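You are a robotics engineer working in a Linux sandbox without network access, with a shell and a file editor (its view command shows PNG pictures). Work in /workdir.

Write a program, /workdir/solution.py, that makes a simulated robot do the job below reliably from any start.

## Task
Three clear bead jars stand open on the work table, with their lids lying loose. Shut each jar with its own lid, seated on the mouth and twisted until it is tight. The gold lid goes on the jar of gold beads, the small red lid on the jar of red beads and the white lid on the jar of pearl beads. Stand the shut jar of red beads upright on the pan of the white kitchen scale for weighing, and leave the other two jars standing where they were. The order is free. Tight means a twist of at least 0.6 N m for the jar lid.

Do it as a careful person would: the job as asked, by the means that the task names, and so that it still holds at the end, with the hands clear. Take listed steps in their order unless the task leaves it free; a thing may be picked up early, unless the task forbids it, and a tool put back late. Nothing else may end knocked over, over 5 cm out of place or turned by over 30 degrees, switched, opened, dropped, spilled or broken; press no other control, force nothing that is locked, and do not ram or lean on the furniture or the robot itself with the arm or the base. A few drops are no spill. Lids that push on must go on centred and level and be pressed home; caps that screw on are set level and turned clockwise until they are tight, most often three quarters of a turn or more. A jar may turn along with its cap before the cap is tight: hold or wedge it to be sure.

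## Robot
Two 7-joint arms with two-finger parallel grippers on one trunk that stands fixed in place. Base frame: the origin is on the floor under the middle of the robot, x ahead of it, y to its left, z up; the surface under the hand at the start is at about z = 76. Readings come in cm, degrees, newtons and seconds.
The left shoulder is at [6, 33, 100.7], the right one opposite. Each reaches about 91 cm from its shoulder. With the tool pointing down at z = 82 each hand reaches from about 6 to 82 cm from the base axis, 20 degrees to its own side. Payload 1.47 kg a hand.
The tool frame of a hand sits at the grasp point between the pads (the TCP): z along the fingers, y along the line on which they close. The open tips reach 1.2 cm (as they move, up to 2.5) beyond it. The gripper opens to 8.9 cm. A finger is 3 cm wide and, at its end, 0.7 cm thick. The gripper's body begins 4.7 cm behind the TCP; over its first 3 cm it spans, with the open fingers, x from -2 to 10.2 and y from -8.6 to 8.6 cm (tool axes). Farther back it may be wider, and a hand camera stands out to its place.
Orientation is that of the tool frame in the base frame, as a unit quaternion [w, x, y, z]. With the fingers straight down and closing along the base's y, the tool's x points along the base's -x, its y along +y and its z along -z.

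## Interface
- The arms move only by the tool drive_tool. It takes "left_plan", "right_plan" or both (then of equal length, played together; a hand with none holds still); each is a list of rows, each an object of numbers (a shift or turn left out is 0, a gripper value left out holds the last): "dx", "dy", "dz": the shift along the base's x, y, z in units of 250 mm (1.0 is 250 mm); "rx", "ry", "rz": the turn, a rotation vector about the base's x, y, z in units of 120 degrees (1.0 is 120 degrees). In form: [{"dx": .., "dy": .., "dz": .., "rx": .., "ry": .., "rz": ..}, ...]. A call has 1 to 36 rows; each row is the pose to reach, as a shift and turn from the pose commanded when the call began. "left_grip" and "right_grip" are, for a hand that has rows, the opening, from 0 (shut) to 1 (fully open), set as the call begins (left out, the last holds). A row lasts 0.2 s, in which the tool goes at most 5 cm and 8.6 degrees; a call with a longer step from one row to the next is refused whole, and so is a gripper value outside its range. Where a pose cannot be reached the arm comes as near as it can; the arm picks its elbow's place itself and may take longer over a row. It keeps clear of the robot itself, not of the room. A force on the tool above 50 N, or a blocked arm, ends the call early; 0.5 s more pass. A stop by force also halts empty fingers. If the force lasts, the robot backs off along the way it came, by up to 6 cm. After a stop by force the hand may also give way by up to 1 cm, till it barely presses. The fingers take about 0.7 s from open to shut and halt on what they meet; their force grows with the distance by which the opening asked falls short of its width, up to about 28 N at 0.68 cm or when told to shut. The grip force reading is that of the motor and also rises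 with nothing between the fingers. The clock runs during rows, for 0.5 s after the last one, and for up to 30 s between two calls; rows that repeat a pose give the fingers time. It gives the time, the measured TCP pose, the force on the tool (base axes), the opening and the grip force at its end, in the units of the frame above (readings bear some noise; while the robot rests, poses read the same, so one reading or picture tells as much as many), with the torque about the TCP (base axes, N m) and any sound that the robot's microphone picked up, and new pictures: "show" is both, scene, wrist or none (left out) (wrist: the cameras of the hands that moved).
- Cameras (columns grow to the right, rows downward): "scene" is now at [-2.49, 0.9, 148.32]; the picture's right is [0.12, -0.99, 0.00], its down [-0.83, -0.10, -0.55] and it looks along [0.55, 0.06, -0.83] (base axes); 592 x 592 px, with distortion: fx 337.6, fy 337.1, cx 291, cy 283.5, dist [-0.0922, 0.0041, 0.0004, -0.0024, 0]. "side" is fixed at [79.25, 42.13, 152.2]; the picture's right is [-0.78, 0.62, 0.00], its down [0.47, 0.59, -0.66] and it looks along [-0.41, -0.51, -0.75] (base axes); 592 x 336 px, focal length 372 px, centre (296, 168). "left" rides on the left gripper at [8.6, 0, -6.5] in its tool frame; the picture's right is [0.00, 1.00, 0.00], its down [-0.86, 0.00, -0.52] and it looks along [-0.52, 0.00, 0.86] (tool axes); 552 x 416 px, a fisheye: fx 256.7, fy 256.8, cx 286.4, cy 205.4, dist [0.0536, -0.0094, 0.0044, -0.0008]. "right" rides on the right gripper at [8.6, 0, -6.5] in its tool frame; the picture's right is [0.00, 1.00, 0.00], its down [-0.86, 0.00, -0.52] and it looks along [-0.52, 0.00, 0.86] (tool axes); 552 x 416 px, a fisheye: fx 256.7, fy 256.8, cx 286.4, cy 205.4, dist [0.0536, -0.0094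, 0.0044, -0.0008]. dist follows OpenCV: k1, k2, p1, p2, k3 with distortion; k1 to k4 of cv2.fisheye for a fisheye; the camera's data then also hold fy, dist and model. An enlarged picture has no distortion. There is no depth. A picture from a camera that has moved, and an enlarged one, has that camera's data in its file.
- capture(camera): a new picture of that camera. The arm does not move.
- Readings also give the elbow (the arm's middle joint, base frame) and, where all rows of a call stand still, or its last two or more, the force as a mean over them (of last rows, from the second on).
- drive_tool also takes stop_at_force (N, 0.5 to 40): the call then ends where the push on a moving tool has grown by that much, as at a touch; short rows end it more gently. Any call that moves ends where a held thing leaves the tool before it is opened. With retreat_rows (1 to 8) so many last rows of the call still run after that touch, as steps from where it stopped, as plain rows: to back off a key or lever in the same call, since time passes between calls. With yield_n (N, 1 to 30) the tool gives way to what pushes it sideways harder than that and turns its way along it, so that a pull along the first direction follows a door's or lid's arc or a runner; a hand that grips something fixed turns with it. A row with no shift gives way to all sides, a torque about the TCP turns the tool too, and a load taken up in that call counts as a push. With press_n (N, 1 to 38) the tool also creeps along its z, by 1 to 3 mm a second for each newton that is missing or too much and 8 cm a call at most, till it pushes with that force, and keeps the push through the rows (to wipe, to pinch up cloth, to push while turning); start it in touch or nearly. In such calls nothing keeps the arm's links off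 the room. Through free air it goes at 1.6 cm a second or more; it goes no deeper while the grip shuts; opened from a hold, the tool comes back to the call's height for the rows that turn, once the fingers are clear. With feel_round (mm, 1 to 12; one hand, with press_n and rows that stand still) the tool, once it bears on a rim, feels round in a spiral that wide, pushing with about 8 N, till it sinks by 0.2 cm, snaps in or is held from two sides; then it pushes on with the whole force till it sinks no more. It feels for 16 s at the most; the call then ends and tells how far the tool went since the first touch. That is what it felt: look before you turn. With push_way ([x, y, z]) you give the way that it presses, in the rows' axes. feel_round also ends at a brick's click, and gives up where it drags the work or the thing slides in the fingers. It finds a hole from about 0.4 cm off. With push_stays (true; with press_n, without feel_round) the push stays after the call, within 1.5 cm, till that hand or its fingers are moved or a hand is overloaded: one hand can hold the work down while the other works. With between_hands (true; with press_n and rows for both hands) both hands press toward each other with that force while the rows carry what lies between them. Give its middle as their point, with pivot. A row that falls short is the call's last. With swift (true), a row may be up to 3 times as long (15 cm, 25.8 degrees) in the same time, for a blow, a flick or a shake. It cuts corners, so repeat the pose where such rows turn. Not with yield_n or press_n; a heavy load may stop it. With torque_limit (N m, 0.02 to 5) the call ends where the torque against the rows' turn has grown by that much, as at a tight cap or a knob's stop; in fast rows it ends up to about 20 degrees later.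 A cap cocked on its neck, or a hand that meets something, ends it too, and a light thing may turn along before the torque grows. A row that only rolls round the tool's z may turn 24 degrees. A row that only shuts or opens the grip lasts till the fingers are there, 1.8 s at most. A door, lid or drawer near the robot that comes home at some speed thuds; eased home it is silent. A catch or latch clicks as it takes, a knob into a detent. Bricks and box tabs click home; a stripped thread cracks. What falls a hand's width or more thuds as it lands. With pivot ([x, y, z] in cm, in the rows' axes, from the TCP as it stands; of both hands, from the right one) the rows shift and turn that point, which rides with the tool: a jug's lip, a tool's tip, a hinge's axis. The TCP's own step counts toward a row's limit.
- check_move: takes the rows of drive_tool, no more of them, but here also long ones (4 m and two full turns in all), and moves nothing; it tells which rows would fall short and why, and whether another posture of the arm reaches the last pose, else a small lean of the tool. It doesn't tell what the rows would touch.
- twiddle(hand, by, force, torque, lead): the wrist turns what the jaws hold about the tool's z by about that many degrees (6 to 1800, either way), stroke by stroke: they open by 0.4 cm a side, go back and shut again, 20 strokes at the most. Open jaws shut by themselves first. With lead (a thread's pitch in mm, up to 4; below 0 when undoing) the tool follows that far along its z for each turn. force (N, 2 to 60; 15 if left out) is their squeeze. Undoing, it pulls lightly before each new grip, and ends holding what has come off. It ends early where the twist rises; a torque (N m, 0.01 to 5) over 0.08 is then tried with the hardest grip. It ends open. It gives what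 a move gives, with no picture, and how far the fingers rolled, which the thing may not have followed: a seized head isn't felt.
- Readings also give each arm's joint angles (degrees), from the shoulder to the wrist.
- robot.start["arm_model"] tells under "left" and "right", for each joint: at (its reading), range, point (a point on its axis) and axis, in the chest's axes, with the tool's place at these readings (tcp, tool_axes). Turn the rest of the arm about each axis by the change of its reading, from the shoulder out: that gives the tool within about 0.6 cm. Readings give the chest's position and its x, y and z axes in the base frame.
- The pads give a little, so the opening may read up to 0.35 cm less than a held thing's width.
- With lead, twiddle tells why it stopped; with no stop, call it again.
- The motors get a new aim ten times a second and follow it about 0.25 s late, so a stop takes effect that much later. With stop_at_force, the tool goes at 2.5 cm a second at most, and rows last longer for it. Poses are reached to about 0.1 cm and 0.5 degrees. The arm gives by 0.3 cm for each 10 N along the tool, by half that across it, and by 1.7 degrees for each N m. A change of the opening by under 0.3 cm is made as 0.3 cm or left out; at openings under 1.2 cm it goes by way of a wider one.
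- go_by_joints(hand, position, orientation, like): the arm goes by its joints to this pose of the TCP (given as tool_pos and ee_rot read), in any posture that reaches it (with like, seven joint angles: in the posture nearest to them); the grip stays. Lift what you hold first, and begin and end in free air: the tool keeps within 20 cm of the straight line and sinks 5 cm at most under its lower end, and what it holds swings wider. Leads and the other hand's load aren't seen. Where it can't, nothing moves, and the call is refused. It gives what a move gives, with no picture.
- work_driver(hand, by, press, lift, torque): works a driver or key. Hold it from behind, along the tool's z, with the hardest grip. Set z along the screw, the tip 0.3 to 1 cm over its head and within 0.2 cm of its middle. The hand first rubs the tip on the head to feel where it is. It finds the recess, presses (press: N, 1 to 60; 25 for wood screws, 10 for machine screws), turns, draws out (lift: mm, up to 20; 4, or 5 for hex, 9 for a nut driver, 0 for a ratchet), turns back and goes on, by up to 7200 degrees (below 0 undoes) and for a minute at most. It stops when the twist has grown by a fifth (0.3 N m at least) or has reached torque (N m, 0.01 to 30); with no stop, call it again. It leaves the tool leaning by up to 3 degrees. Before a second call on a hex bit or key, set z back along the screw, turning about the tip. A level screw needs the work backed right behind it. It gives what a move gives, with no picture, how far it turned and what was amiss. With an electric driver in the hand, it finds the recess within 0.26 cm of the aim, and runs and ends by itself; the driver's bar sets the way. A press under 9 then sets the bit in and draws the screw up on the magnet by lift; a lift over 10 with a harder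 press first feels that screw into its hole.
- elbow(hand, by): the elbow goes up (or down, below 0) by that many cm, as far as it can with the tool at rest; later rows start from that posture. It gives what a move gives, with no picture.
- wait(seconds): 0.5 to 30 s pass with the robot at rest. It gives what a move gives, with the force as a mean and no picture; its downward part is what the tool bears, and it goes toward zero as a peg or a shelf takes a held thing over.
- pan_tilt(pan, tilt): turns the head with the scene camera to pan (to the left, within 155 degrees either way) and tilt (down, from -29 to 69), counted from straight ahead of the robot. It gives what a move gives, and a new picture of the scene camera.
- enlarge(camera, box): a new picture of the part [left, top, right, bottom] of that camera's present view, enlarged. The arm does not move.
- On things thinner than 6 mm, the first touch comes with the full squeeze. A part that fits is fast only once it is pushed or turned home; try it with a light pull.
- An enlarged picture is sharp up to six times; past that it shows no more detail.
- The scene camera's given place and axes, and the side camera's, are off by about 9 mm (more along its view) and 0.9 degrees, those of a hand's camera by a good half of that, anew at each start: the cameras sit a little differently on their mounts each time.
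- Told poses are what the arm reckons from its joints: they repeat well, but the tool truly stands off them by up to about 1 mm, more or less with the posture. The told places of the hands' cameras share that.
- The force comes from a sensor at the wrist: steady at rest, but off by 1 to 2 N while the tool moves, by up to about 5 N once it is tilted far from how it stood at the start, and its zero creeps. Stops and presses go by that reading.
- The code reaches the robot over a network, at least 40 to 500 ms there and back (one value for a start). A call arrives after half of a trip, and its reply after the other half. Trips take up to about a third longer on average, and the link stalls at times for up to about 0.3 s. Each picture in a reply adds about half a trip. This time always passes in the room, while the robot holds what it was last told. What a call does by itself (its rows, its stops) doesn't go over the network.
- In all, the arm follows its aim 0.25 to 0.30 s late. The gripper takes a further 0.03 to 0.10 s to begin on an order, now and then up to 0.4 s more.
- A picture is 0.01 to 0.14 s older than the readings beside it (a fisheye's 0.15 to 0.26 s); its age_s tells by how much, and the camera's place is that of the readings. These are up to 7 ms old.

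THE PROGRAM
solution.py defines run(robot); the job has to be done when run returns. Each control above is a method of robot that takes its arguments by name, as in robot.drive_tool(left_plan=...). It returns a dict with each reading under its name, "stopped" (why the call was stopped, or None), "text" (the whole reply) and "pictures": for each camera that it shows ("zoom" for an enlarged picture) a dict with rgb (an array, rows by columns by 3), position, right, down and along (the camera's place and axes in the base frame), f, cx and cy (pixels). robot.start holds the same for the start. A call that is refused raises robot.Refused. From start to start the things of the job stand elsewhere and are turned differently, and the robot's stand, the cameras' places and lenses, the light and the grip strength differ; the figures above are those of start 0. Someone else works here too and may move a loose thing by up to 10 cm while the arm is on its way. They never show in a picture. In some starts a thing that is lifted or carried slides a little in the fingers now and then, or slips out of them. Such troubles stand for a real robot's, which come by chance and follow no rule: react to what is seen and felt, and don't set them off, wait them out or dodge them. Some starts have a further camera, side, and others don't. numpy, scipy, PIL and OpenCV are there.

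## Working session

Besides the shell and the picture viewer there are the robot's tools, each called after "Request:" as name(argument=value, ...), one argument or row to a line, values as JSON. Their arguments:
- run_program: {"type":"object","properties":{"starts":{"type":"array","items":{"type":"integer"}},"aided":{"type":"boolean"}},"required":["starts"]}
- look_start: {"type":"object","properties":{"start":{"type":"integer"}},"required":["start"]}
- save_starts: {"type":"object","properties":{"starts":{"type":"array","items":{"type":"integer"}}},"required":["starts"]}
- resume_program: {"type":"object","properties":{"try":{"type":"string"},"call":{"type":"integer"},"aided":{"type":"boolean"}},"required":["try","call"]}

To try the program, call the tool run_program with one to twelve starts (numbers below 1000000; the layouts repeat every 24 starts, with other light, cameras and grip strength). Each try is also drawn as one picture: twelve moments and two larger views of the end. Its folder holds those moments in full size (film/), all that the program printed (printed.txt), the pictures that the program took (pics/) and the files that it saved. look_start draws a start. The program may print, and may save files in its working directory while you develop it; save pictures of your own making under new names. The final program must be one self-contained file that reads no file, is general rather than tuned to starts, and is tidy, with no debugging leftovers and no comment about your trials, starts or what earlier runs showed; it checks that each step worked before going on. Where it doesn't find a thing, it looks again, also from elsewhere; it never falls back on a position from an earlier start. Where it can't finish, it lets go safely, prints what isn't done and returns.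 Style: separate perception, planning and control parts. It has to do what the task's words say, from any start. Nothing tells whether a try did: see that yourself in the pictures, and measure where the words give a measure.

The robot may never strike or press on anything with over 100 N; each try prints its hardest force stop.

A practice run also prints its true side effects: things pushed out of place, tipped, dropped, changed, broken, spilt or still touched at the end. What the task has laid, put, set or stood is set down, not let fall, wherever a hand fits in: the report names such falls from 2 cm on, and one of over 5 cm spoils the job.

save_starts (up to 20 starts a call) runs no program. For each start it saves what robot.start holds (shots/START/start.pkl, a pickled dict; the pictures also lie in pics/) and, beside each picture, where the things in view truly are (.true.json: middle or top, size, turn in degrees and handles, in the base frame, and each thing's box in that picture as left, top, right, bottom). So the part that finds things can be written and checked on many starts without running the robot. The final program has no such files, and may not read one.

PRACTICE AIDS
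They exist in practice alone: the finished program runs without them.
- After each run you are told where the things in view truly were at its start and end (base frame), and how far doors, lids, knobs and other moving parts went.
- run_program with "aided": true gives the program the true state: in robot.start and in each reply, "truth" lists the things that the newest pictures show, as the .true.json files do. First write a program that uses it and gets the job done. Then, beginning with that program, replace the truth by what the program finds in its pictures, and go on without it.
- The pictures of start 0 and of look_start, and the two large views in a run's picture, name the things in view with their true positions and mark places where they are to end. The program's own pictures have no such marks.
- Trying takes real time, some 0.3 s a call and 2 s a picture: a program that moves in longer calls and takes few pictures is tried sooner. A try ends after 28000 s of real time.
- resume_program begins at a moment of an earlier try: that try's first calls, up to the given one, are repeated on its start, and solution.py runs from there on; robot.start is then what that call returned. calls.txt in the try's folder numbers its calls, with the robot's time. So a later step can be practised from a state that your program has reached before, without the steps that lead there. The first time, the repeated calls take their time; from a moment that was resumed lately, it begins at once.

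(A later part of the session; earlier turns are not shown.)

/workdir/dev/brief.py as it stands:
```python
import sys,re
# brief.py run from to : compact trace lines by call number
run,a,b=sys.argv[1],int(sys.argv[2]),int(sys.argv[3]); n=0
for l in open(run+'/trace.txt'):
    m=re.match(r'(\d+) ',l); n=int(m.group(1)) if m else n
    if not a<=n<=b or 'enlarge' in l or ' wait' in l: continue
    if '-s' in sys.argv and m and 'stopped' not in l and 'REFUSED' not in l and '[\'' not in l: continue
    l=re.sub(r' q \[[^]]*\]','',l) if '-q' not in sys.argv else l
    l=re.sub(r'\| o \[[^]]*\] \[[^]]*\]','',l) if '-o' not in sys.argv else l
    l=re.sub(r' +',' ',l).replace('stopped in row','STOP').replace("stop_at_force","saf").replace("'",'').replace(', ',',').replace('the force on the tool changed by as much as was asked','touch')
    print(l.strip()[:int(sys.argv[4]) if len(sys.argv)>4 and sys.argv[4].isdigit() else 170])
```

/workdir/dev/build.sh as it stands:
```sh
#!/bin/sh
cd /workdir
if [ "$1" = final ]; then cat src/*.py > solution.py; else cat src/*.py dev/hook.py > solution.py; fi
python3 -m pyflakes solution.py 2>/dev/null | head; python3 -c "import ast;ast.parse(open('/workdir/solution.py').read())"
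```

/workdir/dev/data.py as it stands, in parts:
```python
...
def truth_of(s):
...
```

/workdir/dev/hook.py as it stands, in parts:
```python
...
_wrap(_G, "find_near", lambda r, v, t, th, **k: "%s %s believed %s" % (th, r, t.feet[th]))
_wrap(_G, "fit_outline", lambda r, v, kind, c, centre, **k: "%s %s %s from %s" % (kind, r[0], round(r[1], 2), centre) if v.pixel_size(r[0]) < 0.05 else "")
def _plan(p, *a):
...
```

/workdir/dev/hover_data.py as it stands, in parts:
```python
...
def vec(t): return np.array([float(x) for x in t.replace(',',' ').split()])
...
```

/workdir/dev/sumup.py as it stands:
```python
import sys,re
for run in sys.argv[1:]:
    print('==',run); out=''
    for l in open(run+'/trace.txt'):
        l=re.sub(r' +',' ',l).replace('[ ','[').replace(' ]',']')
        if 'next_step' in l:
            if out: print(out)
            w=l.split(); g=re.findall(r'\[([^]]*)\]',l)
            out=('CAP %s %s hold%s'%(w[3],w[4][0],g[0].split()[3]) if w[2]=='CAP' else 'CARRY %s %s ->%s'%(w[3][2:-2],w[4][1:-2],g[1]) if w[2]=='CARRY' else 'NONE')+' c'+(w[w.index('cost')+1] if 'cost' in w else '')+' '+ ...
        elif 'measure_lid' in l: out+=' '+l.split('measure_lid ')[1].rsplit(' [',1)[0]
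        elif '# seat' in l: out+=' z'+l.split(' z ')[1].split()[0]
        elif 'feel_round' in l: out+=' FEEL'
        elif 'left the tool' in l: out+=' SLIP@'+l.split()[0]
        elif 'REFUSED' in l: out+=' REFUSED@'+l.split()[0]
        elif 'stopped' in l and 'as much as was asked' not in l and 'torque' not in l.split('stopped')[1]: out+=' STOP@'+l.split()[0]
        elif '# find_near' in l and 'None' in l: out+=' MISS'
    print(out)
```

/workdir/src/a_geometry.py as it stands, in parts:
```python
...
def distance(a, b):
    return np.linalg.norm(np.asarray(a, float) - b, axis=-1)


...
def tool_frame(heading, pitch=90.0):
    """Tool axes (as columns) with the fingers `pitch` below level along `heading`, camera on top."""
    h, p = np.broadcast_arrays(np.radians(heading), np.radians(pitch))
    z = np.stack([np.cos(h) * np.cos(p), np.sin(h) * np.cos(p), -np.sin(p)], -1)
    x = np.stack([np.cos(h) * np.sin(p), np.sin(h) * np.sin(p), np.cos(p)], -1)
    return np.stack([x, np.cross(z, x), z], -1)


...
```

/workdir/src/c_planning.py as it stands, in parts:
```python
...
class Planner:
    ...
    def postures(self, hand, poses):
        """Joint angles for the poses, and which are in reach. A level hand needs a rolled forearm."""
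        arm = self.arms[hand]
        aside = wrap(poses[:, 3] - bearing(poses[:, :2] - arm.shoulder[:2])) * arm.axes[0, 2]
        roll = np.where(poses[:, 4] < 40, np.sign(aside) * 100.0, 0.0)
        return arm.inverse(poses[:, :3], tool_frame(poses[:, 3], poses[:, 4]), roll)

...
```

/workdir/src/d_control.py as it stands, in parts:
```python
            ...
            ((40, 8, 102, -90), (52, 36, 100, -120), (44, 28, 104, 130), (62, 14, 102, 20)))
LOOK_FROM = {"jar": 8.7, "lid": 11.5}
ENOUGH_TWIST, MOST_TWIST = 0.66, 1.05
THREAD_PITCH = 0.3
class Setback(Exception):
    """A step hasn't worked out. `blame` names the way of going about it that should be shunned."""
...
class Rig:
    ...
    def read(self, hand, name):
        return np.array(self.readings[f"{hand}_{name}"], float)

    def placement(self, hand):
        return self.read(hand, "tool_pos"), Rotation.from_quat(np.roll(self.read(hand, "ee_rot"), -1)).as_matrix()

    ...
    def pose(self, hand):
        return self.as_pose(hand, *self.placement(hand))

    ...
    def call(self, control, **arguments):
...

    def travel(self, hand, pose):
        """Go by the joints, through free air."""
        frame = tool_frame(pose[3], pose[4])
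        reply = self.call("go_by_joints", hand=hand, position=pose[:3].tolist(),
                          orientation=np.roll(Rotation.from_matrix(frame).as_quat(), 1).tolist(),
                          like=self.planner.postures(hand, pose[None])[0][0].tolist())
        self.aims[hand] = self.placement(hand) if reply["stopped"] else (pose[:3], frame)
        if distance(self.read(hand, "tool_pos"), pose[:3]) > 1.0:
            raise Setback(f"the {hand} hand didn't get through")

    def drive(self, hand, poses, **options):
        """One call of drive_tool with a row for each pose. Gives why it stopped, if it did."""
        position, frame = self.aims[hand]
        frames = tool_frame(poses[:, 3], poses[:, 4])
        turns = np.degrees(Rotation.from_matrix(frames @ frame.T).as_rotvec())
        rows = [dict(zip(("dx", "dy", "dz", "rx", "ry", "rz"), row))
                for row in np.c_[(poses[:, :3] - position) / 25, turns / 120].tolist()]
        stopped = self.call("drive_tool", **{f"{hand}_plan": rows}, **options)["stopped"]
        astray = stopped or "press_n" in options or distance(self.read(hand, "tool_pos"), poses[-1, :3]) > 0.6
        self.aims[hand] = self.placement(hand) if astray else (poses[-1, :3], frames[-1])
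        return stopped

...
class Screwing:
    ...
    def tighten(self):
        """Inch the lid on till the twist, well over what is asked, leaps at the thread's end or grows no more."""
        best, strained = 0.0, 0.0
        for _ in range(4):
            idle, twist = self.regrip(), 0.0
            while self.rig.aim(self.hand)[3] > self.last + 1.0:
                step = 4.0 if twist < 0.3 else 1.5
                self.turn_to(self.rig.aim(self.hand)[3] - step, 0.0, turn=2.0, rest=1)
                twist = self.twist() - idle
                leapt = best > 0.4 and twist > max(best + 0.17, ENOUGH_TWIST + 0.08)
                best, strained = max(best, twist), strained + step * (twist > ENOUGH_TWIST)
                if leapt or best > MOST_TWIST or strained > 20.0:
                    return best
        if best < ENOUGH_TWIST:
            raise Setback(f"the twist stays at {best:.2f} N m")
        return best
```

Request:
run_program(
  starts=[6,9,10,11],
  aided=true,
)

```text
start 6: the program crashed; ended at 87 s after 38 calls; force stops 0; side effects: none; picture: runs/018_start6/film.png
truly, at the start (base frame, cm): gold bead jar middle [58.4, 11.9, 80.4], turned 43.0 degrees; red bead jar middle [41.9, -13.2, 80.4], turned 119.0 degrees; pearl bead jar middle [45.2, -4.9, 80.4], turned -79.0 degrees; kitchen scale pan top [45.8, -27.0, 77.8], turned -90.0 degrees; jar lid middle [41.0, 14.0, 76.6], turned -90.0 degrees; kitchen scale tare button middle [37.3, -31.2, 77.9], slid to -0.0 (shut 0.0, open 0.2); kitchen scale middle [44.0, -27.0, 76.9], turned -90.0 degrees; jar lid middle [52.0, 26.0, 76.6], turned -90.0 degrees
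truly, at the end (base frame, cm): gold bead jar middle [58.5, 11.9, 80.4], turned 43.0 degrees; red bead jar middle [41.9, -13.2, 80.4], turned 119.0 degrees; pearl bead jar middle [45.2, -4.9, 80.4], turned -79.0 degrees; kitchen scale pan top [45.8, -27.0, 77.8], turned -90.0 degrees; kitchen scale tare button middle [37.3, -31.2, 77.9], slid to -0.0 (shut 0.0, open 0.2); kitchen scale middle [44.0, -27.0, 76.9], turned -90.0 degrees; teal floss reel middle [64.0, 45.5, 78.6], turned -90.0 degrees; beading thread middle [61.1, -42.5, 76.0]; jar lid middle [52.0, 26.0, 76.6], turned -90.0 degrees; pencil middle [62.5, -53.0, 76.4], turned -84.0 degrees; threaded needle middle [61.5, -30.0, 76.0], turned -82.0 degrees; teal floss middle [66.1, 37.0, 76.1]; needle stand middle [68.0, -37.0, 78.1], turned -90.0 degrees; winder spindle middle [70.0, 54.0, 78.4], turned to 0.0 degrees (shut 0.0, open 360.0); jar lid middle [41.0, 14.0, 76.6], turned -90.0 degrees
truly, parts that move: kitchen scale tare button slides from 0 (shut) to 2 (open) mm: -0 at the start, -0 to -0 on the way, -0 at the end; winder spindle turns from 0 (shut) to 360 (open) degrees: 0 at the start, 0 to 0 on the way, 0 at the end; upper front lock turns from 0 (shut) to 80 (open) degrees: -0 at the start, -0 to -0 on the way, -0 at the end; front tripod leg turns from -1 (shut) to 16 (open) degrees: -0 at the start, -0 to -0 on the way, -0 at the end; lower front lock turns from 0 (shut) to 80 (open) degrees: -0 at the start, -0 to -0 on the way, -0 at the end; front leg foot section slides from 0 (shut) to 150 (open) mm: -0 at the start, -0 to -0 on the way, -0 at the end; front leg section slides from 0 (shut) to 150 (open) mm: -0 at the start, -0 to -0 on the way, -0 at the end; tilt lock knob turns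 from 0 (shut) to 120 (open) degrees: 0 at the start, 0 to 0 on the way, 0 at the end
Traceback (most recent call last):
  File "solution.py", line 1409, in run
    job.work()
    ~~~~~~~~^^
  File "solution.py", line 1389, in work
    (self.cap if isinstance(step, Capping) else self.carry)(step)
    ~~~~~~~~~~~~~~~~~~~~~~~~~~~~~~~~~~~~~~~~~~~~~~~~~~~~~~~^^^^^^
  File "solution.py", line 1362, in cap
    screwing = Screwing(rig, plan, table.feet[jar], collar_shows=plan.colour not in table.lidded)
  File "solution.py", line 1107, in __init__
    self.collar, _ = fit_outline(rig.view(self.holder), "collar", self.colour, self.collar, 0.6, 0.8)
                     ~~~~~~~~~~~^^^^^^^^^^^^^^^^^^^^^^^^^^^^^^^^^^^^^^^^^^^^^^^^^^^^^^^^^^^^^^^^^^^^^
  File "solution.py", line 1446, in outer
    t = _time.process_time(); r = inner(*a, **k); text = show(r, *a, **k)
                                                         ~~~~^^^^^^^^^^^^
TypeError: <lambda>() takes 5 positional arguments but 7 were given

start 9: the program crashed; ended at 92 s after 38 calls; force stops 0; side effects: none; picture: runs/018_start9/film.png
truly, at the start (base frame, cm): gold bead jar middle [50.6, 19.1, 80.4], turned -33.0 degrees; red bead jar middle [76.5, -17.4, 80.4], turned 71.0 degrees; pearl bead jar middle [68.4, -5.0, 80.4], turned -128.0 degrees; kitchen scale pan top [60.8, -32.0, 77.8], turned -90.0 degrees; jar lid middle [56.0, 9.0, 76.6], turned -90.0 degrees; kitchen scale tare button middle [52.3, -36.2, 77.9], slid to -0.0 (shut 0.0, open 0.2); jar lid middle [67.0, 21.0, 76.6], turned -90.0 degrees; kitchen scale middle [59.0, -32.0, 76.9], turned -90.0 degrees
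truly, at the end (base frame, cm): gold bead jar middle [50.4, 19.1, 80.4], turned -31.0 degrees; red bead jar middle [76.5, -17.4, 80.4], turned 71.0 degrees; pearl bead jar middle [68.4, -5.0, 80.4], turned -128.0 degrees; kitchen scale pan top [60.8, -32.0, 77.8], turned -90.0 degrees; kitchen scale tare button middle [52.3, -36.2, 77.9], slid to -0.0 (shut 0.0, open 0.2); kitchen scale middle [59.0, -32.0, 76.9], turned -90.0 degrees
truly, parts that move: kitchen scale tare button slides from 0 (shut) to 2 (open) mm: -0 at the start, -0 to -0 on the way, -0 at the end; upper front lock turns from 0 (shut) to 80 (open) degrees: -0 at the start, -0 to -0 on the way, -0 at the end; lower front lock turns from 0 (shut) to 80 (open) degrees: -0 at the start, -0 to -0 on the way, -0 at the end; front leg section slides from 0 (shut) to 150 (open) mm: -0 at the start, -0 to -0 on the way, -0 at the end; front leg foot section slides from 0 (shut) to 150 (open) mm: -0 at the start, -0 to -0 on the way, -0 at the end; front tripod leg turns from -1 (shut) to 16 (open) degrees: -0 at the start, -0 to -0 on the way, -0 at the end; winder spindle turns from 0 (shut) to 360 (open) degrees: 0 at the start, 0 to 0 on the way, 0 at the end
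Traceback (most recent call last):
  File "solution.py", line 1409, in run
    job.work()
    ~~~~~~~~^^
  File "solution.py", line 1389, in work
    (self.cap if isinstance(step, Capping) else self.carry)(step)
    ~~~~~~~~~~~~~~~~~~~~~~~~~~~~~~~~~~~~~~~~~~~~~~~~~~~~~~~^^^^^^
  File "solution.py", line 1362, in cap
    screwing = Screwing(rig, plan, table.feet[jar], collar_shows=plan.colour not in table.lidded)
  File "solution.py", line 1107, in __init__
    self.collar, _ = fit_outline(rig.view(self.holder), "collar", self.colour, self.collar, 0.6, 0.8)
                     ~~~~~~~~~~~^^^^^^^^^^^^^^^^^^^^^^^^^^^^^^^^^^^^^^^^^^^^^^^^^^^^^^^^^^^^^^^^^^^^^
  File "solution.py", line 1446, in outer
    t = _time.process_time(); r = inner(*a, **k); text = show(r, *a, **k)
                                                         ~~~~^^^^^^^^^^^^
TypeError: <lambda>() takes 5 positional arguments but 7 were given

start 10: the program crashed; ended at 90 s after 38 calls; force stops 0; side effects: none; picture: runs/018_start10/film.png
truly, at the start (base frame, cm): gold bead jar middle [59.4, 23.7, 80.4], turned -41.0 degrees; red bead jar middle [77.8, 5.1, 80.4], turned 174.0 degrees; pearl bead jar middle [66.4, 7.5, 80.4], turned -146.0 degrees; kitchen scale pan top [60.8, -27.0, 77.8], turned -90.0 degrees; kitchen scale tare button middle [52.3, -31.2, 77.9], slid to -0.0 (shut 0.0, open 0.2); kitchen scale middle [59.0, -27.0, 76.9], turned -90.0 degrees; jar lid middle [56.0, 14.0, 76.6], turned -90.0 degrees; jar lid middle [77.0, -21.0, 76.6], turned -90.0 degrees; jar lid middle [67.0, 26.0, 76.6], turned -90.0 degrees
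truly, at the end (base frame, cm): gold bead jar middle [59.4, 23.6, 80.4], turned -41.0 degrees; red bead jar middle [77.8, 5.1, 80.4], turned 174.0 degrees; pearl bead jar middle [66.4, 7.5, 80.4], turned -146.0 degrees; kitchen scale pan top [60.8, -27.0, 77.8], turned -90.0 degrees; kitchen scale tare button middle [52.3, -31.2, 77.9], slid to -0.0 (shut 0.0, open 0.2); kitchen scale middle [59.0, -27.0, 76.9], turned -90.0 degrees
truly, parts that move: kitchen scale tare button slides from 0 (shut) to 2 (open) mm: -0 at the start, -0 to -0 on the way, -0 at the end; upper front lock turns from 0 (shut) to 80 (open) degrees: -0 at the start, -0 to -0 on the way, -0 at the end; lower front lock turns from 0 (shut) to 80 (open) degrees: -0 at the start, -0 to -0 on the way, -0 at the end; front leg section slides from 0 (shut) to 150 (open) mm: -0 at the start, -0 to -0 on the way, -0 at the end; front leg foot section slides from 0 (shut) to 150 (open) mm: -0 at the start, -0 to -0 on the way, -0 at the end; front tripod leg turns from -1 (shut) to 16 (open) degrees: -0 at the start, -0 to -0 on the way, -0 at the end; front leg brace turns from -2 (shut) to 60 (open) degrees: 0 at the start, 0 to 0 on the way, 0 at the end; winder spindle turns from 0 (shut) to 360 (open) degrees: 0 at the start, 0 to 0 on the way, 0 at the end
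Traceback (most recent call last):
  File "solution.py", line 1409, in run
    job.work()
    ~~~~~~~~^^
  File "solution.py", line 1389, in work
    (self.cap if isinstance(step, Capping) else self.carry)(step)
    ~~~~~~~~~~~~~~~~~~~~~~~~~~~~~~~~~~~~~~~~~~~~~~~~~~~~~~~^^^^^^
  File "solution.py", line 1362, in cap
    screwing = Screwing(rig, plan, table.feet[jar], collar_shows=plan.colour not in table.lidded)
  File "solution.py", line 1107, in __init__
    self.collar, _ = fit_outline(rig.view(self.holder), "collar", self.colour, self.collar, 0.6, 0.8)
                     ~~~~~~~~~~~^^^^^^^^^^^^^^^^^^^^^^^^^^^^^^^^^^^^^^^^^^^^^^^^^^^^^^^^^^^^^^^^^^^^^
  File "solution.py", line 1446, in outer
    t = _time.process_time(); r = inner(*a, **k); text = show(r, *a, **k)
                                                         ~~~~^^^^^^^^^^^^
TypeError: <lambda>() takes 5 positional arguments but 7 were given

start 11: the program crashed; ended at 108 s after 38 calls; force stops 0; side effects: none; picture: runs/018_start11/film.png
truly, at the start (base frame, cm): gold bead jar middle [57.9, 25.0, 80.4], turned -62.0 degrees; red bead jar middle [80.9, -9.6, 80.4], turned -143.0 degrees; pearl bead jar middle [66.6, -9.5, 80.4], turned -23.0 degrees; kitchen scale pan top [65.8, -32.0, 77.8], turned -90.0 degrees; kitchen scale tare button middle [57.3, -36.2, 77.9], slid to -0.0 (shut 0.0, open 0.2)
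truly, at the end (base frame, cm): gold bead jar middle [57.9, 25.0, 80.4], turned -61.0 degrees; red bead jar middle [80.9, -9.6, 80.4], turned -143.0 degrees; pearl bead jar middle [66.6, -9.5, 80.4], turned -23.0 degrees; kitchen scale pan top [65.8, -32.0, 77.8], turned -90.0 degrees; kitchen scale tare button middle [57.3, -36.2, 77.9], slid to -0.0 (shut 0.0, open 0.2); kitchen scale middle [64.0, -32.0, 76.9], turned -90.0 degrees
truly, parts that move: kitchen scale tare button slides from 0 (shut) to 2 (open) mm: -0 at the start, -0 to -0 on the way, -0 at the end; upper front lock turns from 0 (shut) to 80 (open) degrees: -0 at the start, -0 to -0 on the way, -0 at the end; lower front lock turns from 0 (shut) to 80 (open) degrees: -0 at the start, -0 to -0 on the way, -0 at the end; front leg section slides from 0 (shut) to 150 (open) mm: -0 at the start, -0 to -0 on the way, -0 at the end; front leg foot section slides from 0 (shut) to 150 (open) mm: -0 at the start, -0 to -0 on the way, -0 at the end; front tripod leg turns from -1 (shut) to 16 (open) degrees: -0 at the start, -0 to -0 on the way, -0 at the end; winder spindle turns from 0 (shut) to 360 (open) degrees: 0 at the start, 0 to 0 on the way, 0 at the end
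Traceback (most recent call last):
  File "solution.py", line 1409, in run
    job.work()
    ~~~~~~~~^^
  File "solution.py", line 1389, in work
    (self.cap if isinstance(step, Capping) else self.carry)(step)
    ~~~~~~~~~~~~~~~~~~~~~~~~~~~~~~~~~~~~~~~~~~~~~~~~~~~~~~~^^^^^^
  File "solution.py", line 1362, in cap
    screwing = Screwing(rig, plan, table.feet[jar], collar_shows=plan.colour not in table.lidded)
  File "solution.py", line 1107, in __init__
    self.collar, _ = fit_outline(rig.view(self.holder), "collar", self.colour, self.collar, 0.6, 0.8)
                     ~~~~~~~~~~~^^^^^^^^^^^^^^^^^^^^^^^^^^^^^^^^^^^^^^^^^^^^^^^^^^^^^^^^^^^^^^^^^^^^^
  File "solution.py", line 1446, in outer
    t = _time.process_time(); r = inner(*a, **k); text = show(r, *a, **k)
                                                         ~~~~^^^^^^^^^^^^
TypeError: <lambda>() takes 5 positional arguments but 7 were given
```

```bash
cd /workdir; sed -i 's/lambda r, v, kind, c, centre, \*\*k:/lambda r, v, kind, c, centre, *a, **k:/' dev/hook.py; dev/build.sh
```

```text
(no output)
```

Request:
run_program(
  starts=[9],
  aided=true,
)

```text
start 9: the program ran to its end; ended at 591 s after 297 calls; force stops 0; side effects: none; picture: runs/019_start9/film.png
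truly, at the start (base frame, cm): gold bead jar middle [50.6, 19.1, 80.4], turned -33.0 degrees; red bead jar middle [76.5, -17.4, 80.4], turned 71.0 degrees; pearl bead jar middle [68.4, -5.0, 80.4], turned -128.0 degrees; kitchen scale pan top [60.8, -32.0, 77.8], turned -90.0 degrees; jar lid middle [56.0, 9.0, 76.6], turned -90.0 degrees; kitchen scale tare button middle [52.3, -36.2, 77.9], slid to -0.0 (shut 0.0, open 0.2); jar lid middle [67.0, 21.0, 76.6], turned -90.0 degrees; kitchen scale middle [59.0, -32.0, 76.9], turned -90.0 degrees
truly, at the end (base frame, cm): gold bead jar middle [50.4, 19.2, 80.4], turned -32.0 degrees; red bead jar middle [60.5, -32.1, 82.2], turned 70.0 degrees; pearl bead jar middle [68.3, -5.0, 80.4], turned -130.0 degrees; kitchen scale pan top [60.8, -32.0, 77.8], turned -90.0 degrees; jar lid middle [60.5, -32.1, 86.3], turned 29.0 degrees; kitchen scale tare button middle [52.3, -36.2, 77.9], slid to -0.0 (shut 0.0, open 0.2); jar lid middle [50.4, 19.2, 84.5], turned 6.0 degrees; kitchen scale middle [59.0, -32.0, 76.9], turned -90.0 degrees
truly, parts that move: kitchen scale tare button slides from 0 (shut) to 2 (open) mm: -0 at the start, -0 to -0 on the way, -0 at the end; upper front lock turns from 0 (shut) to 80 (open) degrees: -0 at the start, -0 to -0 on the way, -0 at the end; lower front lock turns from 0 (shut) to 80 (open) degrees: -0 at the start, -0 to -0 on the way, -0 at the end; front leg section slides from 0 (shut) to 150 (open) mm: -0 at the start, -0 to -0 on the way, -0 at the end; front leg foot section slides from 0 (shut) to 150 (open) mm: -0 at the start, -0 to -0 on the way, -0 at the end; front tripod leg turns from -1 (shut) to 16 (open) degrees: -0 at the start, -0 to -0 on the way, -0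 at the end; winder spindle turns from 0 (shut) to 360 (open) degrees: 0 at the start, 0 to 0 on the way, 0 at the end; front leg brace turns from -2 (shut) to 60 (open) degrees: 0 at the start, 0 to 0 on the way, 0 at the end
The gold lid is on: turned 266 degrees, to 1.08 N m.
The white lid is on: turned 273 degrees, to 0.79 N m.
The red lid is on: turned 272 degrees, to 0.80 N m.
All three jars are shut, and the red one is on the scale.
```

```bash
cd /workdir; python3 dev/sumup.py runs/019_*; python3 dev/tight.py runs/019_*; grep -B1 find_axis runs/019_*/trace.txt | grep -v "^--" | cut -c1-100
```

```text
== runs/019_start9
CAP gold l hold80. c2.4 [1.2s] [-0.14 -0.37 10.84] [0. -0.08 9.49] z86.76 [-0.06 -0.24 9.29]
CAP white r hold-90. c4.4 [0.8s] [0.01 0.01 10.68] [-0.01 -0.01 9.38] z86.75 [-0.02 0.14 9.17]
CARRY jar red ->72. -19. 76. c1.5 [9.3s]
CARRY lid red ->72. -28. 76. c4.0 [12.2s]
CAP red r hold-10. c3.2 [0.4s] [-0.01 -0.01 10.78] [-0.05 -0.01 9.49] z86.77 [-0.23 0.04 9.3]
CARRY jar red ->60.47 -32.16 77.8 c1.8 [0.4s]
NONE c [0.0s]
_start9 g tcp-true [-0.02  0.  ] foot-true [-0.1  -0.33]: bind -0.40 | /27.7N 108:0.51 106:0.56 105:0.62 103:0.66 102:0.73 101:0.81 99:0.86 98:0.91 97:0.96 95:1.02 94:1.09
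_start9 w tcp-true [0.   0.04] foot-true [0.   0.03]: bind -0.21 | /27.7N -63:0.34 -64:0.37 -66:0.39 -67:0.42 -69:0.44 -70:0.47 -71:0.48 -73:0.49 -74:0.47 -76:0.48 -77:0.79
_start9 r tcp-true [-0.1  -0.02] foot-true [-0.11  0.  ]: bind -0.25 | /27.7N 17:0.39 16:0.42 14:0.46 13:0.49 12:0.53 10:0.56 9:0.58 7:0.61 6:0.62 4:0.62 3:0.61 1:0.83
  # fit_outline lid [50.29 19.22 85.45] 0.49 from [50.38 19.2  85.45] [0.0s]
  # find_axis [0. 0.] [0.1s]
  # fit_outline lid [68.28 -4.9  85.45] 0.52 from [68.3  -4.96 85.45] [0.0s]
  # find_axis [0. 0.] [0.1s]
  # fit_outline lid [ 72.02 -18.93  85.45] 0.54 from [ 72.2  -19.02  85.45] [0.0s]
  # find_axis [0. 0.] [0.1s]
```

```bash
cd /workdir; ls runs | tail -4; grep -n "MOST_TWIST\|strained" src/d_control.py; sed -i 's/ENOUGH_TWIST, MOST_TWIST = 0.66, 1.05/ENOUGH_TWIST, MOST_TWIST = 0.66, 1.3/; s/strained > 20.0/strained > 24.0/' src/d_control.py; dev/build.sh; grep -c "" solution.py
```

```text
018_start11
018_start6
018_start9
019_start9
10:ENOUGH_TWIST, MOST_TWIST = 0.66, 1.05
229:        best, strained = 0.0, 0.0
237:                best, strained = max(best, twist), strained + step * (twist > ENOUGH_TWIST)
238:                if leapt or best > MOST_TWIST or strained > 20.0:
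1465
```

Request:
run_program(
  starts=[6,10,11,12,13],
  aided=true,
)

```text
start 6: the program ran to its end; ended at 471 s after 271 calls; force stops 0; side effects: none; picture: runs/020_start6/film.png
truly, at the start (base frame, cm): gold bead jar middle [58.4, 11.9, 80.4], turned 43.0 degrees; red bead jar middle [41.9, -13.2, 80.4], turned 119.0 degrees; pearl bead jar middle [45.2, -4.9, 80.4], turned -79.0 degrees; kitchen scale pan top [45.8, -27.0, 77.8], turned -90.0 degrees; jar lid middle [41.0, 14.0, 76.6], turned -90.0 degrees; kitchen scale tare button middle [37.3, -31.2, 77.9], slid to -0.0 (shut 0.0, open 0.2); kitchen scale middle [44.0, -27.0, 76.9], turned -90.0 degrees; jar lid middle [52.0, 26.0, 76.6], turned -90.0 degrees
truly, at the end (base frame, cm): gold bead jar middle [58.5, 11.8, 80.4], turned 41.0 degrees; red bead jar middle [46.0, -26.7, 82.2], turned 119.0 degrees; pearl bead jar middle [45.3, -4.8, 80.4], turned -80.0 degrees; kitchen scale pan top [45.8, -27.0, 77.8], turned -90.0 degrees; jar lid middle [46.0, -26.7, 86.3], turned 2.0 degrees; kitchen scale tare button middle [37.3, -31.2, 77.9], slid to -0.0 (shut 0.0, open 0.2); kitchen scale middle [44.0, -27.0, 76.9], turned -90.0 degrees; teal floss reel middle [64.0, 45.5, 78.6], turned -90.0 degrees; beading thread middle [61.1, -42.5, 76.0]; pencil middle [62.5, -53.0, 76.4], turned -84.0 degrees; threaded needle middle [61.5, -30.0, 76.0], turned -82.0 degrees; teal floss middle [66.1, 37.0, 76.1]; needle stand middle [68.0, -37.0, 78.1], turned -90.0 degrees; winder spindle middle [70.0, 54.0, 78.4], turned to 0.0 degrees (shut 0.0, open 360.0)
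truly, parts that move: kitchen scale tare button slides from 0 (shut) to 2 (open) mm: -0 at the start, -0 to -0 on the way, -0 at the end; winder spindle turns from 0 (shut) to 360 (open) degrees: 0 at the start, 0 to 0 on the way, 0 at the end; upper front lock turns from 0 (shut) to 80 (open) degrees: -0 at the start, -0 to -0 on the way, -0 at the end; front tripod leg turns from -1 (shut) to 16 (open) degrees: -0 at the start, -0 to -0 on the way, -0 at the end; lower front lock turns from 0 (shut) to 80 (open) degrees: -0 at the start, -0 to -0 on the way, -0 at the end; front leg foot section slides from 0 (shut) to 150 (open) mm: -0 at the start, -0 to -0 on the way, -0 at the end; front leg section slides from 0 (shut) to 150 (open) mm: -0 at the start, -0 to -0 on the way, -0 at the end; tilt lock knob turns from 0 (shut) to 120 (open) degrees: 0 at the start, 0 to 0 on the way, 0 at the end
The gold lid is on: turned 281 degrees, to 1.15 N m.
The red lid is on: turned 272 degrees, to 0.80 N m.
The white lid is on: turned 273 degrees, to 0.82 N m.
All three jars are shut, and the red one is on the scale.

start 10: the program ran to its end; ended at 543 s after 307 calls; force stops 0; side effects: none; picture: runs/020_start10/film.png
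truly, at the start (base frame, cm): gold bead jar middle [59.4, 23.7, 80.4], turned -41.0 degrees; red bead jar middle [77.8, 5.1, 80.4], turned 174.0 degrees; pearl bead jar middle [66.4, 7.5, 80.4], turned -146.0 degrees; kitchen scale pan top [60.8, -27.0, 77.8], turned -90.0 degrees; kitchen scale tare button middle [52.3, -31.2, 77.9], slid to -0.0 (shut 0.0, open 0.2); kitchen scale middle [59.0, -27.0, 76.9], turned -90.0 degrees; jar lid middle [56.0, 14.0, 76.6], turned -90.0 degrees; jar lid middle [77.0, -21.0, 76.6], turned -90.0 degrees; jar lid middle [67.0, 26.0, 76.6], turned -90.0 degrees
truly, at the end (base frame, cm): gold bead jar middle [59.2, 23.7, 80.4], turned -46.0 degrees; red bead jar middle [60.8, -26.8, 82.2], turned 173.0 degrees; pearl bead jar middle [66.4, 7.5, 80.4], turned -147.0 degrees; kitchen scale pan top [60.8, -27.0, 77.8], turned -90.0 degrees; kitchen scale tare button middle [52.3, -31.2, 77.9], slid to -0.0 (shut 0.0, open 0.2); jar lid middle [60.8, -26.8, 86.3], turned -1.0 degrees; jar lid middle [59.2, 23.7, 84.5], turned 5.0 degrees; kitchen scale middle [59.0, -27.0, 76.9], turned -90.0 degrees
truly, parts that move: kitchen scale tare button slides from 0 (shut) to 2 (open) mm: -0 at the start, -0 to -0 on the way, -0 at the end; upper front lock turns from 0 (shut) to 80 (open) degrees: -0 at the start, -0 to -0 on the way, -0 at the end; lower front lock turns from 0 (shut) to 80 (open) degrees: -0 at the start, -0 to -0 on the way, -0 at the end; front leg section slides from 0 (shut) to 150 (open) mm: -0 at the start, -0 to -0 on the way, -0 at the end; front leg foot section slides from 0 (shut) to 150 (open) mm: -0 at the start, -0 to -0 on the way, -0 at the end; front tripod leg turns from -1 (shut) to 16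 (open) degrees: -0 at the start, -0 to -0 on the way, -0 at the end; front leg brace turns from -2 (shut) to 60 (open) degrees: 0 at the start, 0 to 0 on the way, 0 at the end; winder spindle turns from 0 (shut) to 360 (open) degrees: 0 at the start, 0 to 0 on the way, 0 at the end
The gold lid is on: turned 281 degrees, to 1.24 N m.
The white lid is on: turned 273 degrees, to 0.89 N m.
The red lid is on: turned 272 degrees, to 0.89 N m.
All three jars are shut, and the red one is on the scale.

start 11: the program ran to its end; ended at 775 s after 325 calls; force stops 0; side effects: none; picture: runs/020_start11/film.png
truly, at the start (base frame, cm): gold bead jar middle [57.9, 25.0, 80.4], turned -62.0 degrees; red bead jar middle [80.9, -9.6, 80.4], turned -143.0 degrees; pearl bead jar middle [66.6, -9.5, 80.4], turned -23.0 degrees; kitchen scale pan top [65.8, -32.0, 77.8], turned -90.0 degrees; kitchen scale tare button middle [57.3, -36.2, 77.9], slid to -0.0 (shut 0.0, open 0.2)
truly, at the end (base frame, cm): gold bead jar middle [57.9, 24.9, 80.4], turned -65.0 degrees; red bead jar middle [65.7, -32.1, 82.2], turned -145.0 degrees; pearl bead jar middle [66.6, -9.6, 80.4], turned -25.0 degrees; kitchen scale pan top [65.8, -32.0, 77.8], turned -90.0 degrees; kitchen scale tare button middle [57.3, -36.2, 77.9], slid to -0.0 (shut 0.0, open 0.2); jar lid middle [57.9, 24.9, 84.5], turned 7.0 degrees; jar lid middle [65.7, -32.1, 86.3], turned -70.0 degrees; kitchen scale middle [64.0, -32.0, 76.9], turned -90.0 degrees
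truly, parts that move: kitchen scale tare button slides from 0 (shut) to 2 (open) mm: -0 at the start, -0 to -0 on the way, -0 at the end; upper front lock turns from 0 (shut) to 80 (open) degrees: -0 at the start, -0 to -0 on the way, -0 at the end; lower front lock turns from 0 (shut) to 80 (open) degrees: -0 at the start, -0 to -0 on the way, -0 at the end; front leg section slides from 0 (shut) to 150 (open) mm: -0 at the start, -0 to -0 on the way, -0 at the end; front leg foot section slides from 0 (shut) to 150 (open) mm: -0 at the start, -0 to -0 on the way, -0 at the end; front tripod leg turns from -1 (shut) to 16 (open) degrees: -0 at the start, -0 to -0 on the way, -0 at the end; winder spindle turns from 0 (shut) to 360 (open) degrees: 0 at the start, 0 to 0 on the way, 0 at the end; front leg brace turns from -2 (shut) to 60 (open) degrees: 0 at the start, 0 to 0 on the way, 0 at the end
The gold lid is on: turned 280 degrees, to 1.28 N m.
The white lid is on: turned 272 degrees, to 0.82 N m.
The red lid is on: turned 273 degrees, to 0.91 N m.
All three jars are shut, and the red one is on the scale.

start 12: the program ran to its end; ended at 504 s after 288 calls; force stops 0; side effects: none; picture: runs/020_start12/film.png
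truly, at the start (base frame, cm): gold bead jar middle [71.1, 9.7, 80.4], turned -142.0 degrees; red bead jar middle [72.9, -5.2, 80.4], turned -108.0 degrees; pearl bead jar middle [55.6, -4.8, 80.4], turned 173.0 degrees; kitchen scale pan top [50.8, -32.0, 77.8], turned -90.0 degrees; kitchen scale middle [49.0, -32.0, 76.9], turned -90.0 degrees; kitchen scale tare button middle [42.3, -36.2, 77.9], slid to -0.0 (shut 0.0, open 0.2); jar lid middle [46.0, 9.0, 76.6], turned -90.0 degrees; jar lid middle [67.0, -26.0, 76.6], turned -90.0 degrees; jar lid middle [57.0, 21.0, 76.6], turned -90.0 degrees; tassel floss middle [74.7, -14.7, 76.3]; tassel floss middle [74.7, -14.9, 76.2]; tassel floss middle [74.9, -14.8, 76.3]; tassel floss middle [75.0, -15.0, 76.3]; tassel floss middle [75.2, -15.3, 76.3]; tassel floss middle [75.3, -14.8, 76.3]; tassel floss middle [75.4, -14.8, 76.3]
truly, at the end (base frame, cm): gold bead jar middle [71.1, 9.6, 80.4], turned -143.0 degrees; red bead jar middle [50.7, -31.7, 82.2], turned -108.0 degrees; pearl bead jar middle [55.6, -4.8, 80.4], turned 172.0 degrees; kitchen scale pan top [50.8, -32.0, 77.8], turned -90.0 degrees; jar lid middle [50.7, -31.7, 86.3], turned 0.0 degrees; kitchen scale tare button middle [42.3, -36.2, 77.9], slid to -0.0 (shut 0.0, open 0.2); kitchen scale middle [49.0, -32.0, 76.9], turned -90.0 degrees; beading thread middle [66.1, -47.5, 76.0]; teal floss reel middle [69.0, 40.5, 78.6], turned -90.0 degrees; pencil middle [67.5, -58.0, 76.4], turned -84.0 degrees; threaded needle middle [66.5, -35.0, 76.0], turned -82.0 degrees
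truly, parts that move: kitchen scale tare button slides from 0 (shut) to 2 (open) mm: -0 at the start, -0 to -0 on the way, -0 at the end; upper front lock turns from 0 (shut) to 80 (open) degrees: -0 at the start, -0 to -0 on the way, -0 at the end; lower front lock turns from 0 (shut) to 80 (open) degrees: -0 at the start, -0 to -0 on the way, -0 at the end; front leg section slides from 0 (shut) to 150 (open) mm: -0 at the start, -0 to -0 on the way, -0 at the end; front leg foot section slides from 0 (shut) to 150 (open) mm: -0 at the start, -0 to -0 on the way, -0 at the end; front tripod leg turns from -1 (shut) to 16 (open) degrees: -0 at the start, -0 to -0 on the way, -0 at the end; front leg brace turns from -2 (shut) to 60 (open) degrees: 0 at the start, 0 to 0 on the way, 0 at the end; pan head turns from 0 (shut) to 90 (open) degrees: -0 at the start, -0 to -0 on the way, -0 at the end
The white lid is on: turned 272 degrees, to 0.77 N m.
The gold lid is on: turned 280 degrees, to 1.14 N m.
The red lid is on: turned 272 degrees, to 0.81 N m.
All three jars are shut, and the red one is on the scale.

start 13: the program ran to its end; ended at 666 s after 365 calls; force stops 0; side effects: none; picture: runs/020_start13/film.png
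truly, at the start (base frame, cm): gold bead jar middle [49.4, 15.9, 80.4], turned -60.0 degrees; red bead jar middle [81.7, -11.4, 80.5], turned 21.0 degrees; pearl bead jar middle [63.9, 8.3, 80.4], turned -153.0 degrees; kitchen scale pan top [55.8, -17.0, 77.8], turned -90.0 degrees; kitchen scale tare button middle [47.3, -21.2, 77.9], slid to -0.0 (shut 0.0, open 0.2); kitchen scale middle [54.0, -17.0, 76.9], turned -90.0 degrees; jar lid middle [51.0, 24.0, 76.6], turned -90.0 degrees
truly, at the end (base frame, cm): gold bead jar middle [49.1, 15.8, 80.4], turned -68.0 degrees; red bead jar middle [56.0, -16.8, 82.2], turned 11.0 degrees; pearl bead jar middle [64.0, 8.2, 80.4], turned -154.0 degrees; kitchen scale pan top [55.8, -17.0, 77.8], turned -90.0 degrees; jar lid middle [49.1, 15.8, 84.5], turned -5.0 degrees; kitchen scale tare button middle [47.3, -21.2, 77.9], slid to -0.0 (shut 0.0, open 0.2); jar lid middle [56.0, -16.8, 86.3], turned -71.0 degrees; kitchen scale middle [54.0, -17.0, 76.9], turned -90.0 degrees
truly, parts that move: kitchen scale tare button slides from 0 (shut) to 2 (open) mm: -0 at the start, -0 to -0 on the way, -0 at the end; upper front lock turns from 0 (shut) to 80 (open) degrees: -0 at the start, -0 to -0 on the way, -0 at the end; front leg section slides from 0 (shut) to 150 (open) mm: -0 at the start, -0 to -0 on the way, -0 at the end; front tripod leg turns from -1 (shut) to 16 (open) degrees: -0 at the start, -0 to -0 on the way, -0 at the end; lower front lock turns from 0 (shut) to 80 (open) degrees: -0 at the start, -0 to -0 on the way, -0 at the end; front leg foot section slides from 0 (shut) to 150 (open) mm: -0 at the start, -0 to -0 on the way, -0 at the end; winder spindle turns from 0 (shut) to 360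 (open) degrees: 0 at the start, 0 to 0 on the way, 0 at the end
The gold lid is on: turned 281 degrees, to 1.24 N m.
The white lid is on: turned 273 degrees, to 0.85 N m.
Looking again, as the right hand has lost what it held.
The red lid is on: turned 275 degrees, to 1.01 N m.
Looking again, as go_by_joints was refused: it found no way there; nothing moved.
All three jars are shut, and the red one is on the scale.
```

```bash
cd /workdir; python3 dev/sumup.py runs/020_* | sed 's/\[[-0-9. ]*\] //g'; python3 dev/tight.py runs/020_* | grep " g tcp" | sed 's/.*N//' | cut -c60-; grep -n "REFUSED" runs/020_start13/trace.txt
```

```text
== runs/020_start10
CAP gold l hold0. c1.9 [1.2s] z86.77 [-0.24 0.01 9.04]
CAP white l hold70. c2.0 [0.6s] z86.74 [-0.03 -0.03 9.12]
CARRY jar red ->63. -1. 76. c3.6 [6.8s]
CARRY lid red ->72. -19. 76. c1.5 [7.9s]
CAP red r hold20. c3.3 [0.7s] z86.77 [-0.2 -0.07 9.25]
CARRY jar red ->60.7 -27. 77.8 c1.3 [0.4s]
NONE c [0.0s]
== runs/020_start11
CAP gold l hold80. c4.0 [1.3s] z86.75 [0.01 -0.15 9.1]
CARRY lid white ->60. 5. 76. c0.1 [9.7s]
CAP white r hold-10. c2.3 [0.8s] z86.73 [-0.06 0.02 9.13]
CARRY jar red ->69. 5. 76. c2.5 [6.9s]
CARRY lid red ->63. 17. 76. c5.3 [16.5s]
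CAP red l hold0. c4.1 [0.7s] z86.74 [-0.02 -0.03 9.22]
CARRY jar red ->65.67 -32.17 77.8 c3.0 [0.5s]
NONE c [0.0s]
== runs/020_start12
CAP white l hold90. c1.7 [1.6s] z86.77 [0.02 -0.01 9.1]
CAP gold l hold0. c6.7 [0.8s] z86.81 [-0.01 -0.03 9.21]
CARRY jar red ->69. -10. 76. c1.5 [1.3s]
CAP red r hold-60. c3.5 [0.4s] z86.71 [-0.07 0.18 9.25]
CARRY jar red ->50.7 -31.67 77.8 c2.0 [0.4s]
NONE c [0.0s]
== runs/020_start13
CAP gold l hold-10. c1.9 [1.4s] z86.69 [-0.44 0.07 9.29]
CAP white l hold70. c2.0 [0.7s] z86.68 [0. -0.07 9.12]
CARRY jar red ->66. -7. 76. c4.5 [7.8s] SLIP@185
CARRY jar red ->66. -7. 76. c3.9 [4.4s]
CARRY lid red ->57. 5. 76. c6.0 [8.0s]
CAP red r hold0. c7.8 [0.4s] FEEL z86.73 REFUSED@320
CARRY jar red ->55.85 -16.84 77.8 c1.0 [0.4s]
NONE c [0.0s]
== runs/020_start6
CAP gold l hold100. c1.7 [1.6s] z86.63 [0.07 -0.11 9.21]
CAP red r hold20. c1.9 [0.9s] z86.74 [-0.16 -0.07 9.26]
CAP white l hold-40. c2.5 [0.5s] z86.70 [-0.15 0.1 9.17]
CARRY jar red ->45.89 -26.73 77.8 c1.0 [0.4s]
NONE c [0.0s]
:0.83 16:0.89 15:0.93 14:0.97 12:1.02 11:1.06 9:1.10 8:1.13 6:1.14 5:1.13 3:1.11 2:1.17 0:1.23 -1:1.26
.83 98:0.89 97:0.94 95:0.98 94:1.01 92:1.05 91:1.10 89:1.10 88:1.10 86:1.10 85:1.10 83:1.22 82:1.26 81:1.14
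:0.91 16:0.96 15:1.02 14:1.08 12:1.10 11:1.10 9:1.11 7:1.11 6:1.13 5:1.12 3:1.03 1:0.98 -0:0.96
.91 7:0.97 5:1.02 4:1.09 2:1.11 0:1.12 -1:1.12 -2:1.13 -4:1.22 -5:1.24 -7:1.22 -8:1.22 -10:1.15 -11:1.15
0.84 118:0.89 116:0.95 115:0.98 114:0.97 112:0.90 110:1.00 109:1.03 108:1.08 106:1.11 104:1.11 103:1.11 102:1.12 100:1.15 99:1.12
382:320 go_by_joints REFUSED go_by_joints was refused: it found no way there; nothing moved
```

```bash
cd /workdir; python3 dev/brief.py runs/020_start13 314 336 200 -q | cut -c1-190; grep "next_step CAP red" runs/020_start13/trace.txt; python3 dev/brief.py runs/020_start13 183 186 200
```

```text
314 t576.8 drive r 2 {} [66.29 -6.97 86.55 0.46 90.23] F [-0.7,-0.3,-0.8] T [0.04,-0.1,0.0] w 5.6 0.1 q [29 43 -9 72 7 66 19]
315 t578.5 drive r 6 {} [66.27 -6.98 97.92 0.57 90.23] F [-0.1,-0.6,-0.9] T [0.07,-0.03,0.0] w 5.6 0.1 q [28 41 -9 56 6 83 20]
316 t582.1 go_by r 0 {} [ 37.98 -47.02 106.02 99.98 89.85] F [-0.9,-0.5,-0.5] T [0.06,-0.13,0.0] w 5.6 0.0 q [ -21 -25 -2 126 -1 79 -123]
317 capture left [(gold,49.1,15.8,80.4,-68.0,0),(red,66.1,-7.0,80.4,15.0,0),(pearl,64.0,8.2,80.4,-154.0,0),(jar,66.1,-7.0,84.5,-68.0,0),(kitchen,54.0,-17.0,76.9,-90.0,0),(jar,64.0,8.2,84.5,-
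# fit_outline lid [66.09 -7.05 85.08] 0.63 from [66.37 -7.09 85.14] [0.2s]
# measure_lid [-0.28 0.04 9.29] [0.3s]
318 t583.7 drive l 1 {left_grip: 0.82} [65.18 -7.03 80.81 -0.48 13.23] F [-0.4,-1.8,-2.1] T [0.02,-0.3,0.26] w 7.24 0.0 q [ 43 48 2 97 -124 55 150]
319 t586.0 drive l 9 {} [65.14 -7. 98.01 -0.48 13.32] F [-0.3,-1.6,-2.2] T [0.03,-0.3,0.24] w 7.24 0.0 q [ 40 28 3 101 -113 47 132]
320 go_by_joints REFUSED go_by_joints was refused: it found no way there; nothing moved
323 t592.8 go_by l 0 {} [ 47.95 16.06 100.03 -174.96 90.12] F [-0.4,-0.6,-0.2] T [0.09,-0.05,0.0] w 7.24 0.0 q [ 17 -4 4 116 0 68 -153]
325 capture left [(gold,49.1,15.8,80.4,-68.0,0),(red,66.0,-7.0,80.4,15.0,0),(pearl,64.0,8.2,80.4,-154.0,0),(jar,49.1,15.8,84.5,-5.0,0),(jar,64.0,8.2,84.5,-1.0,0),(jar,66.0,-7.0,84.5,-68.0,0)
326 t597.2 go_by l 0 {} [ 60.03 7.97 100.04 -49.9 90.1 ] F [-0.3,-0.8,0.0] T [0.11,-0.06,0.01] w 7.24 0.1 q [ 25 24 0 79 0 76 -25]
328 capture left [(gold,49.1,15.8,80.4,-68.0,0),(red,66.0,-7.0,80.4,15.0,0),(pearl,64.0,8.2,80.4,-154.0,0),(jar,64.0,8.2,84.5,-1.0,0),(jar,49.1,15.8,84.5,-5.0,0),(jar,66.0,-7.0,84.5,-68.0,0)
329 t601.8 go_by l 0 {} [57.97 22.01 99.97 94.94 90.09] F [-0.3,-0.8,-0.2] T [0.13,-0.05,0.0] w 7.24 0.0 q [ 13 10 -1 99 0 71 107]
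331 capture left [(gold,49.1,15.8,80.4,-68.0,0),(red,66.0,-7.0,80.4,15.0,0),(pearl,64.0,8.2,80.4,-154.0,0),(jar,49.1,15.8,84.5,-5.0,0),(jar,64.0,8.2,84.5,-1.0,0),(jar,66.0,-7.0,84.5,-68.0,0)
332 t608.2 go_by l 0 {} [ 38. 47. 106.03 -99.98 90. ] F [-0.2,-0.7,0.1] T [0.1,-0.04,0.01] w 7.24 0.0 q [ -21 -25 -2 126 -1 79 -123]
333 t610.6 go_by r 0 {} [ 48.01 -16.09 99.99 175.07 90.11] F [-0.5,-0.4,-0.6] T [0.04,-0.08,0.0] w 5.6 0.0 q [ 20 -4 2 116 0 68 -153]
335 capture right [(gold,49.1,15.8,80.4,-68.0,0),(red,66.0,-7.0,80.4,15.0,0),(pearl,64.0,8.2,80.4,-154.0,0),(kitchen,54.0,-17.0,76.9,-90.0,0),(jar,66.0,-7.0,84.5,-68.0,0),(jar,64.0,8.2,84.5,
336 t615.9 go_by r 0 {} [ 59.98 -8.01 100.02 50.05 90.2 ] F [-0.8,-0.5,-0.6] T [0.06,-0.11,-0.01] w 5.6 0.0 q [ 24 24 1 79 0 77 -25]
  # next_step CAP red right hold [65.14 -7.07 80.8   0.   13.  ] stroke [ 30. -30.] grip [56.99  5.01 78.58 70.   90.  ] cost 7.8 lift 11.0 [0.4s]
183 t326.2 drive r 18 {saf: 7} [ 80.82 -11.38 82.3 -0. 60.09] F [-0.4,-0.5,0.6] T [0.07,-0.02,0.04] w 7.24 0.2
184 t327.9 drive r 1 {right_grip: 0.0} [ 80.82 -11.38 82.3 -0. 60.09] F [-0.4,-0.4,0.8] T [0.07,-0.02,0.03] w 5.32 28.0
185 t329.6 drive r 4 {} [ 80.79 -11.39 85.59 0.17 59.87] F [-1.1,0.1,1.3] T [0.05,0.0,0.02] w 4.16 27.7 STOP 4 (right hand): the held thing left the tool; the commanded pose is now the measured one
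186 t330.3 drive r 1 {right_grip: 0.82} [ 80.8 -11.4 85.58 0.06 59.87] F [-0.1,-0.5,0.4] T [0.07,0.01,0.03] w 7.28 0.1
```

```bash
cd /workdir; cat > dev/moved.py <<'E'
exec(open('/workdir/dev/hover_data.py').read())
for run in sys.argv[1:]:
    s=int(run.split('start')[1]); T,S=truth_of(s)
    l=[x for x in open(run+'/trace.txt') if '# find_things' in x][0]
    F={k:vec(v) for k,v in re.findall(r'([jl][rgw])\[([^]]*)\]',l)}
    off={k:(F[k[0][0]+k[1][0]][:2]-T[k]).round(1).tolist() if k[0][0]+k[1][0] in F else None for k in T}
    print(run[-11:],{k:v for k,v in off.items() if v is None or np.hypot(*v)>0.6})
E
python3 dev/moved.py runs/016_* runs/017_* runs/020_*
```

```text
/016_start0 {}
/016_start3 {}
/016_start5 {}
/017_start2 {}
/017_start4 {}
/017_start6 {}
/017_start7 {}
/017_start8 {}
/017_start9 {}
020_start10 {}
020_start11 {}
020_start12 {}
020_start13 {}
/020_start6 {}
```

```bash
cd /workdir; python3 - <<'E'
p='src/d_control.py'; s=open(p).read()
a=s.index('    def travel('); b=s.index('    def drive(')
s=s[:a]+'''    def swing(self, hand, pose):
        """One call of go_by_joints, through free air."""
        frame = tool_frame(pose[3], pose[4])
        reply = self.call("go_by_joints", hand=hand, position=pose[:3].tolist(),
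                          orientation=np.roll(Rotation.from_matrix(frame).as_quat(), 1).tolist(),
                          like=self.planner.postures(hand, pose[None])[0][0].tolist())
        self.aims[hand] = self.placement(hand) if reply["stopped"] else (pose[:3], frame)
        if distance(self.read(hand, "tool_pos"), pose[:3]) > 1.0:
            raise Setback(f"the {hand} hand didn't get through")

    def travel(self, hand, pose):
        """Swing to the pose; if that can't be done in one go, by way of an easy posture."""
        try:
            self.swing(hand, pose)
        except Setback:
            self.swing(hand, HALFWAY[hand])
            self.swing(hand, pose)

'''+s[b:]
s=s.replace('LOOK_FROM = {','HALFWAY = {"left": np.array([48.0, 26.0, 104.0, 0.0, 90.0]), "right": np.array([48.0, -26.0, 104.0, 0.0, 90.0])}\nLOOK_FROM = {')
open(p,'w').write(s)
E
dev/build.sh
```

```text
(no output)
```

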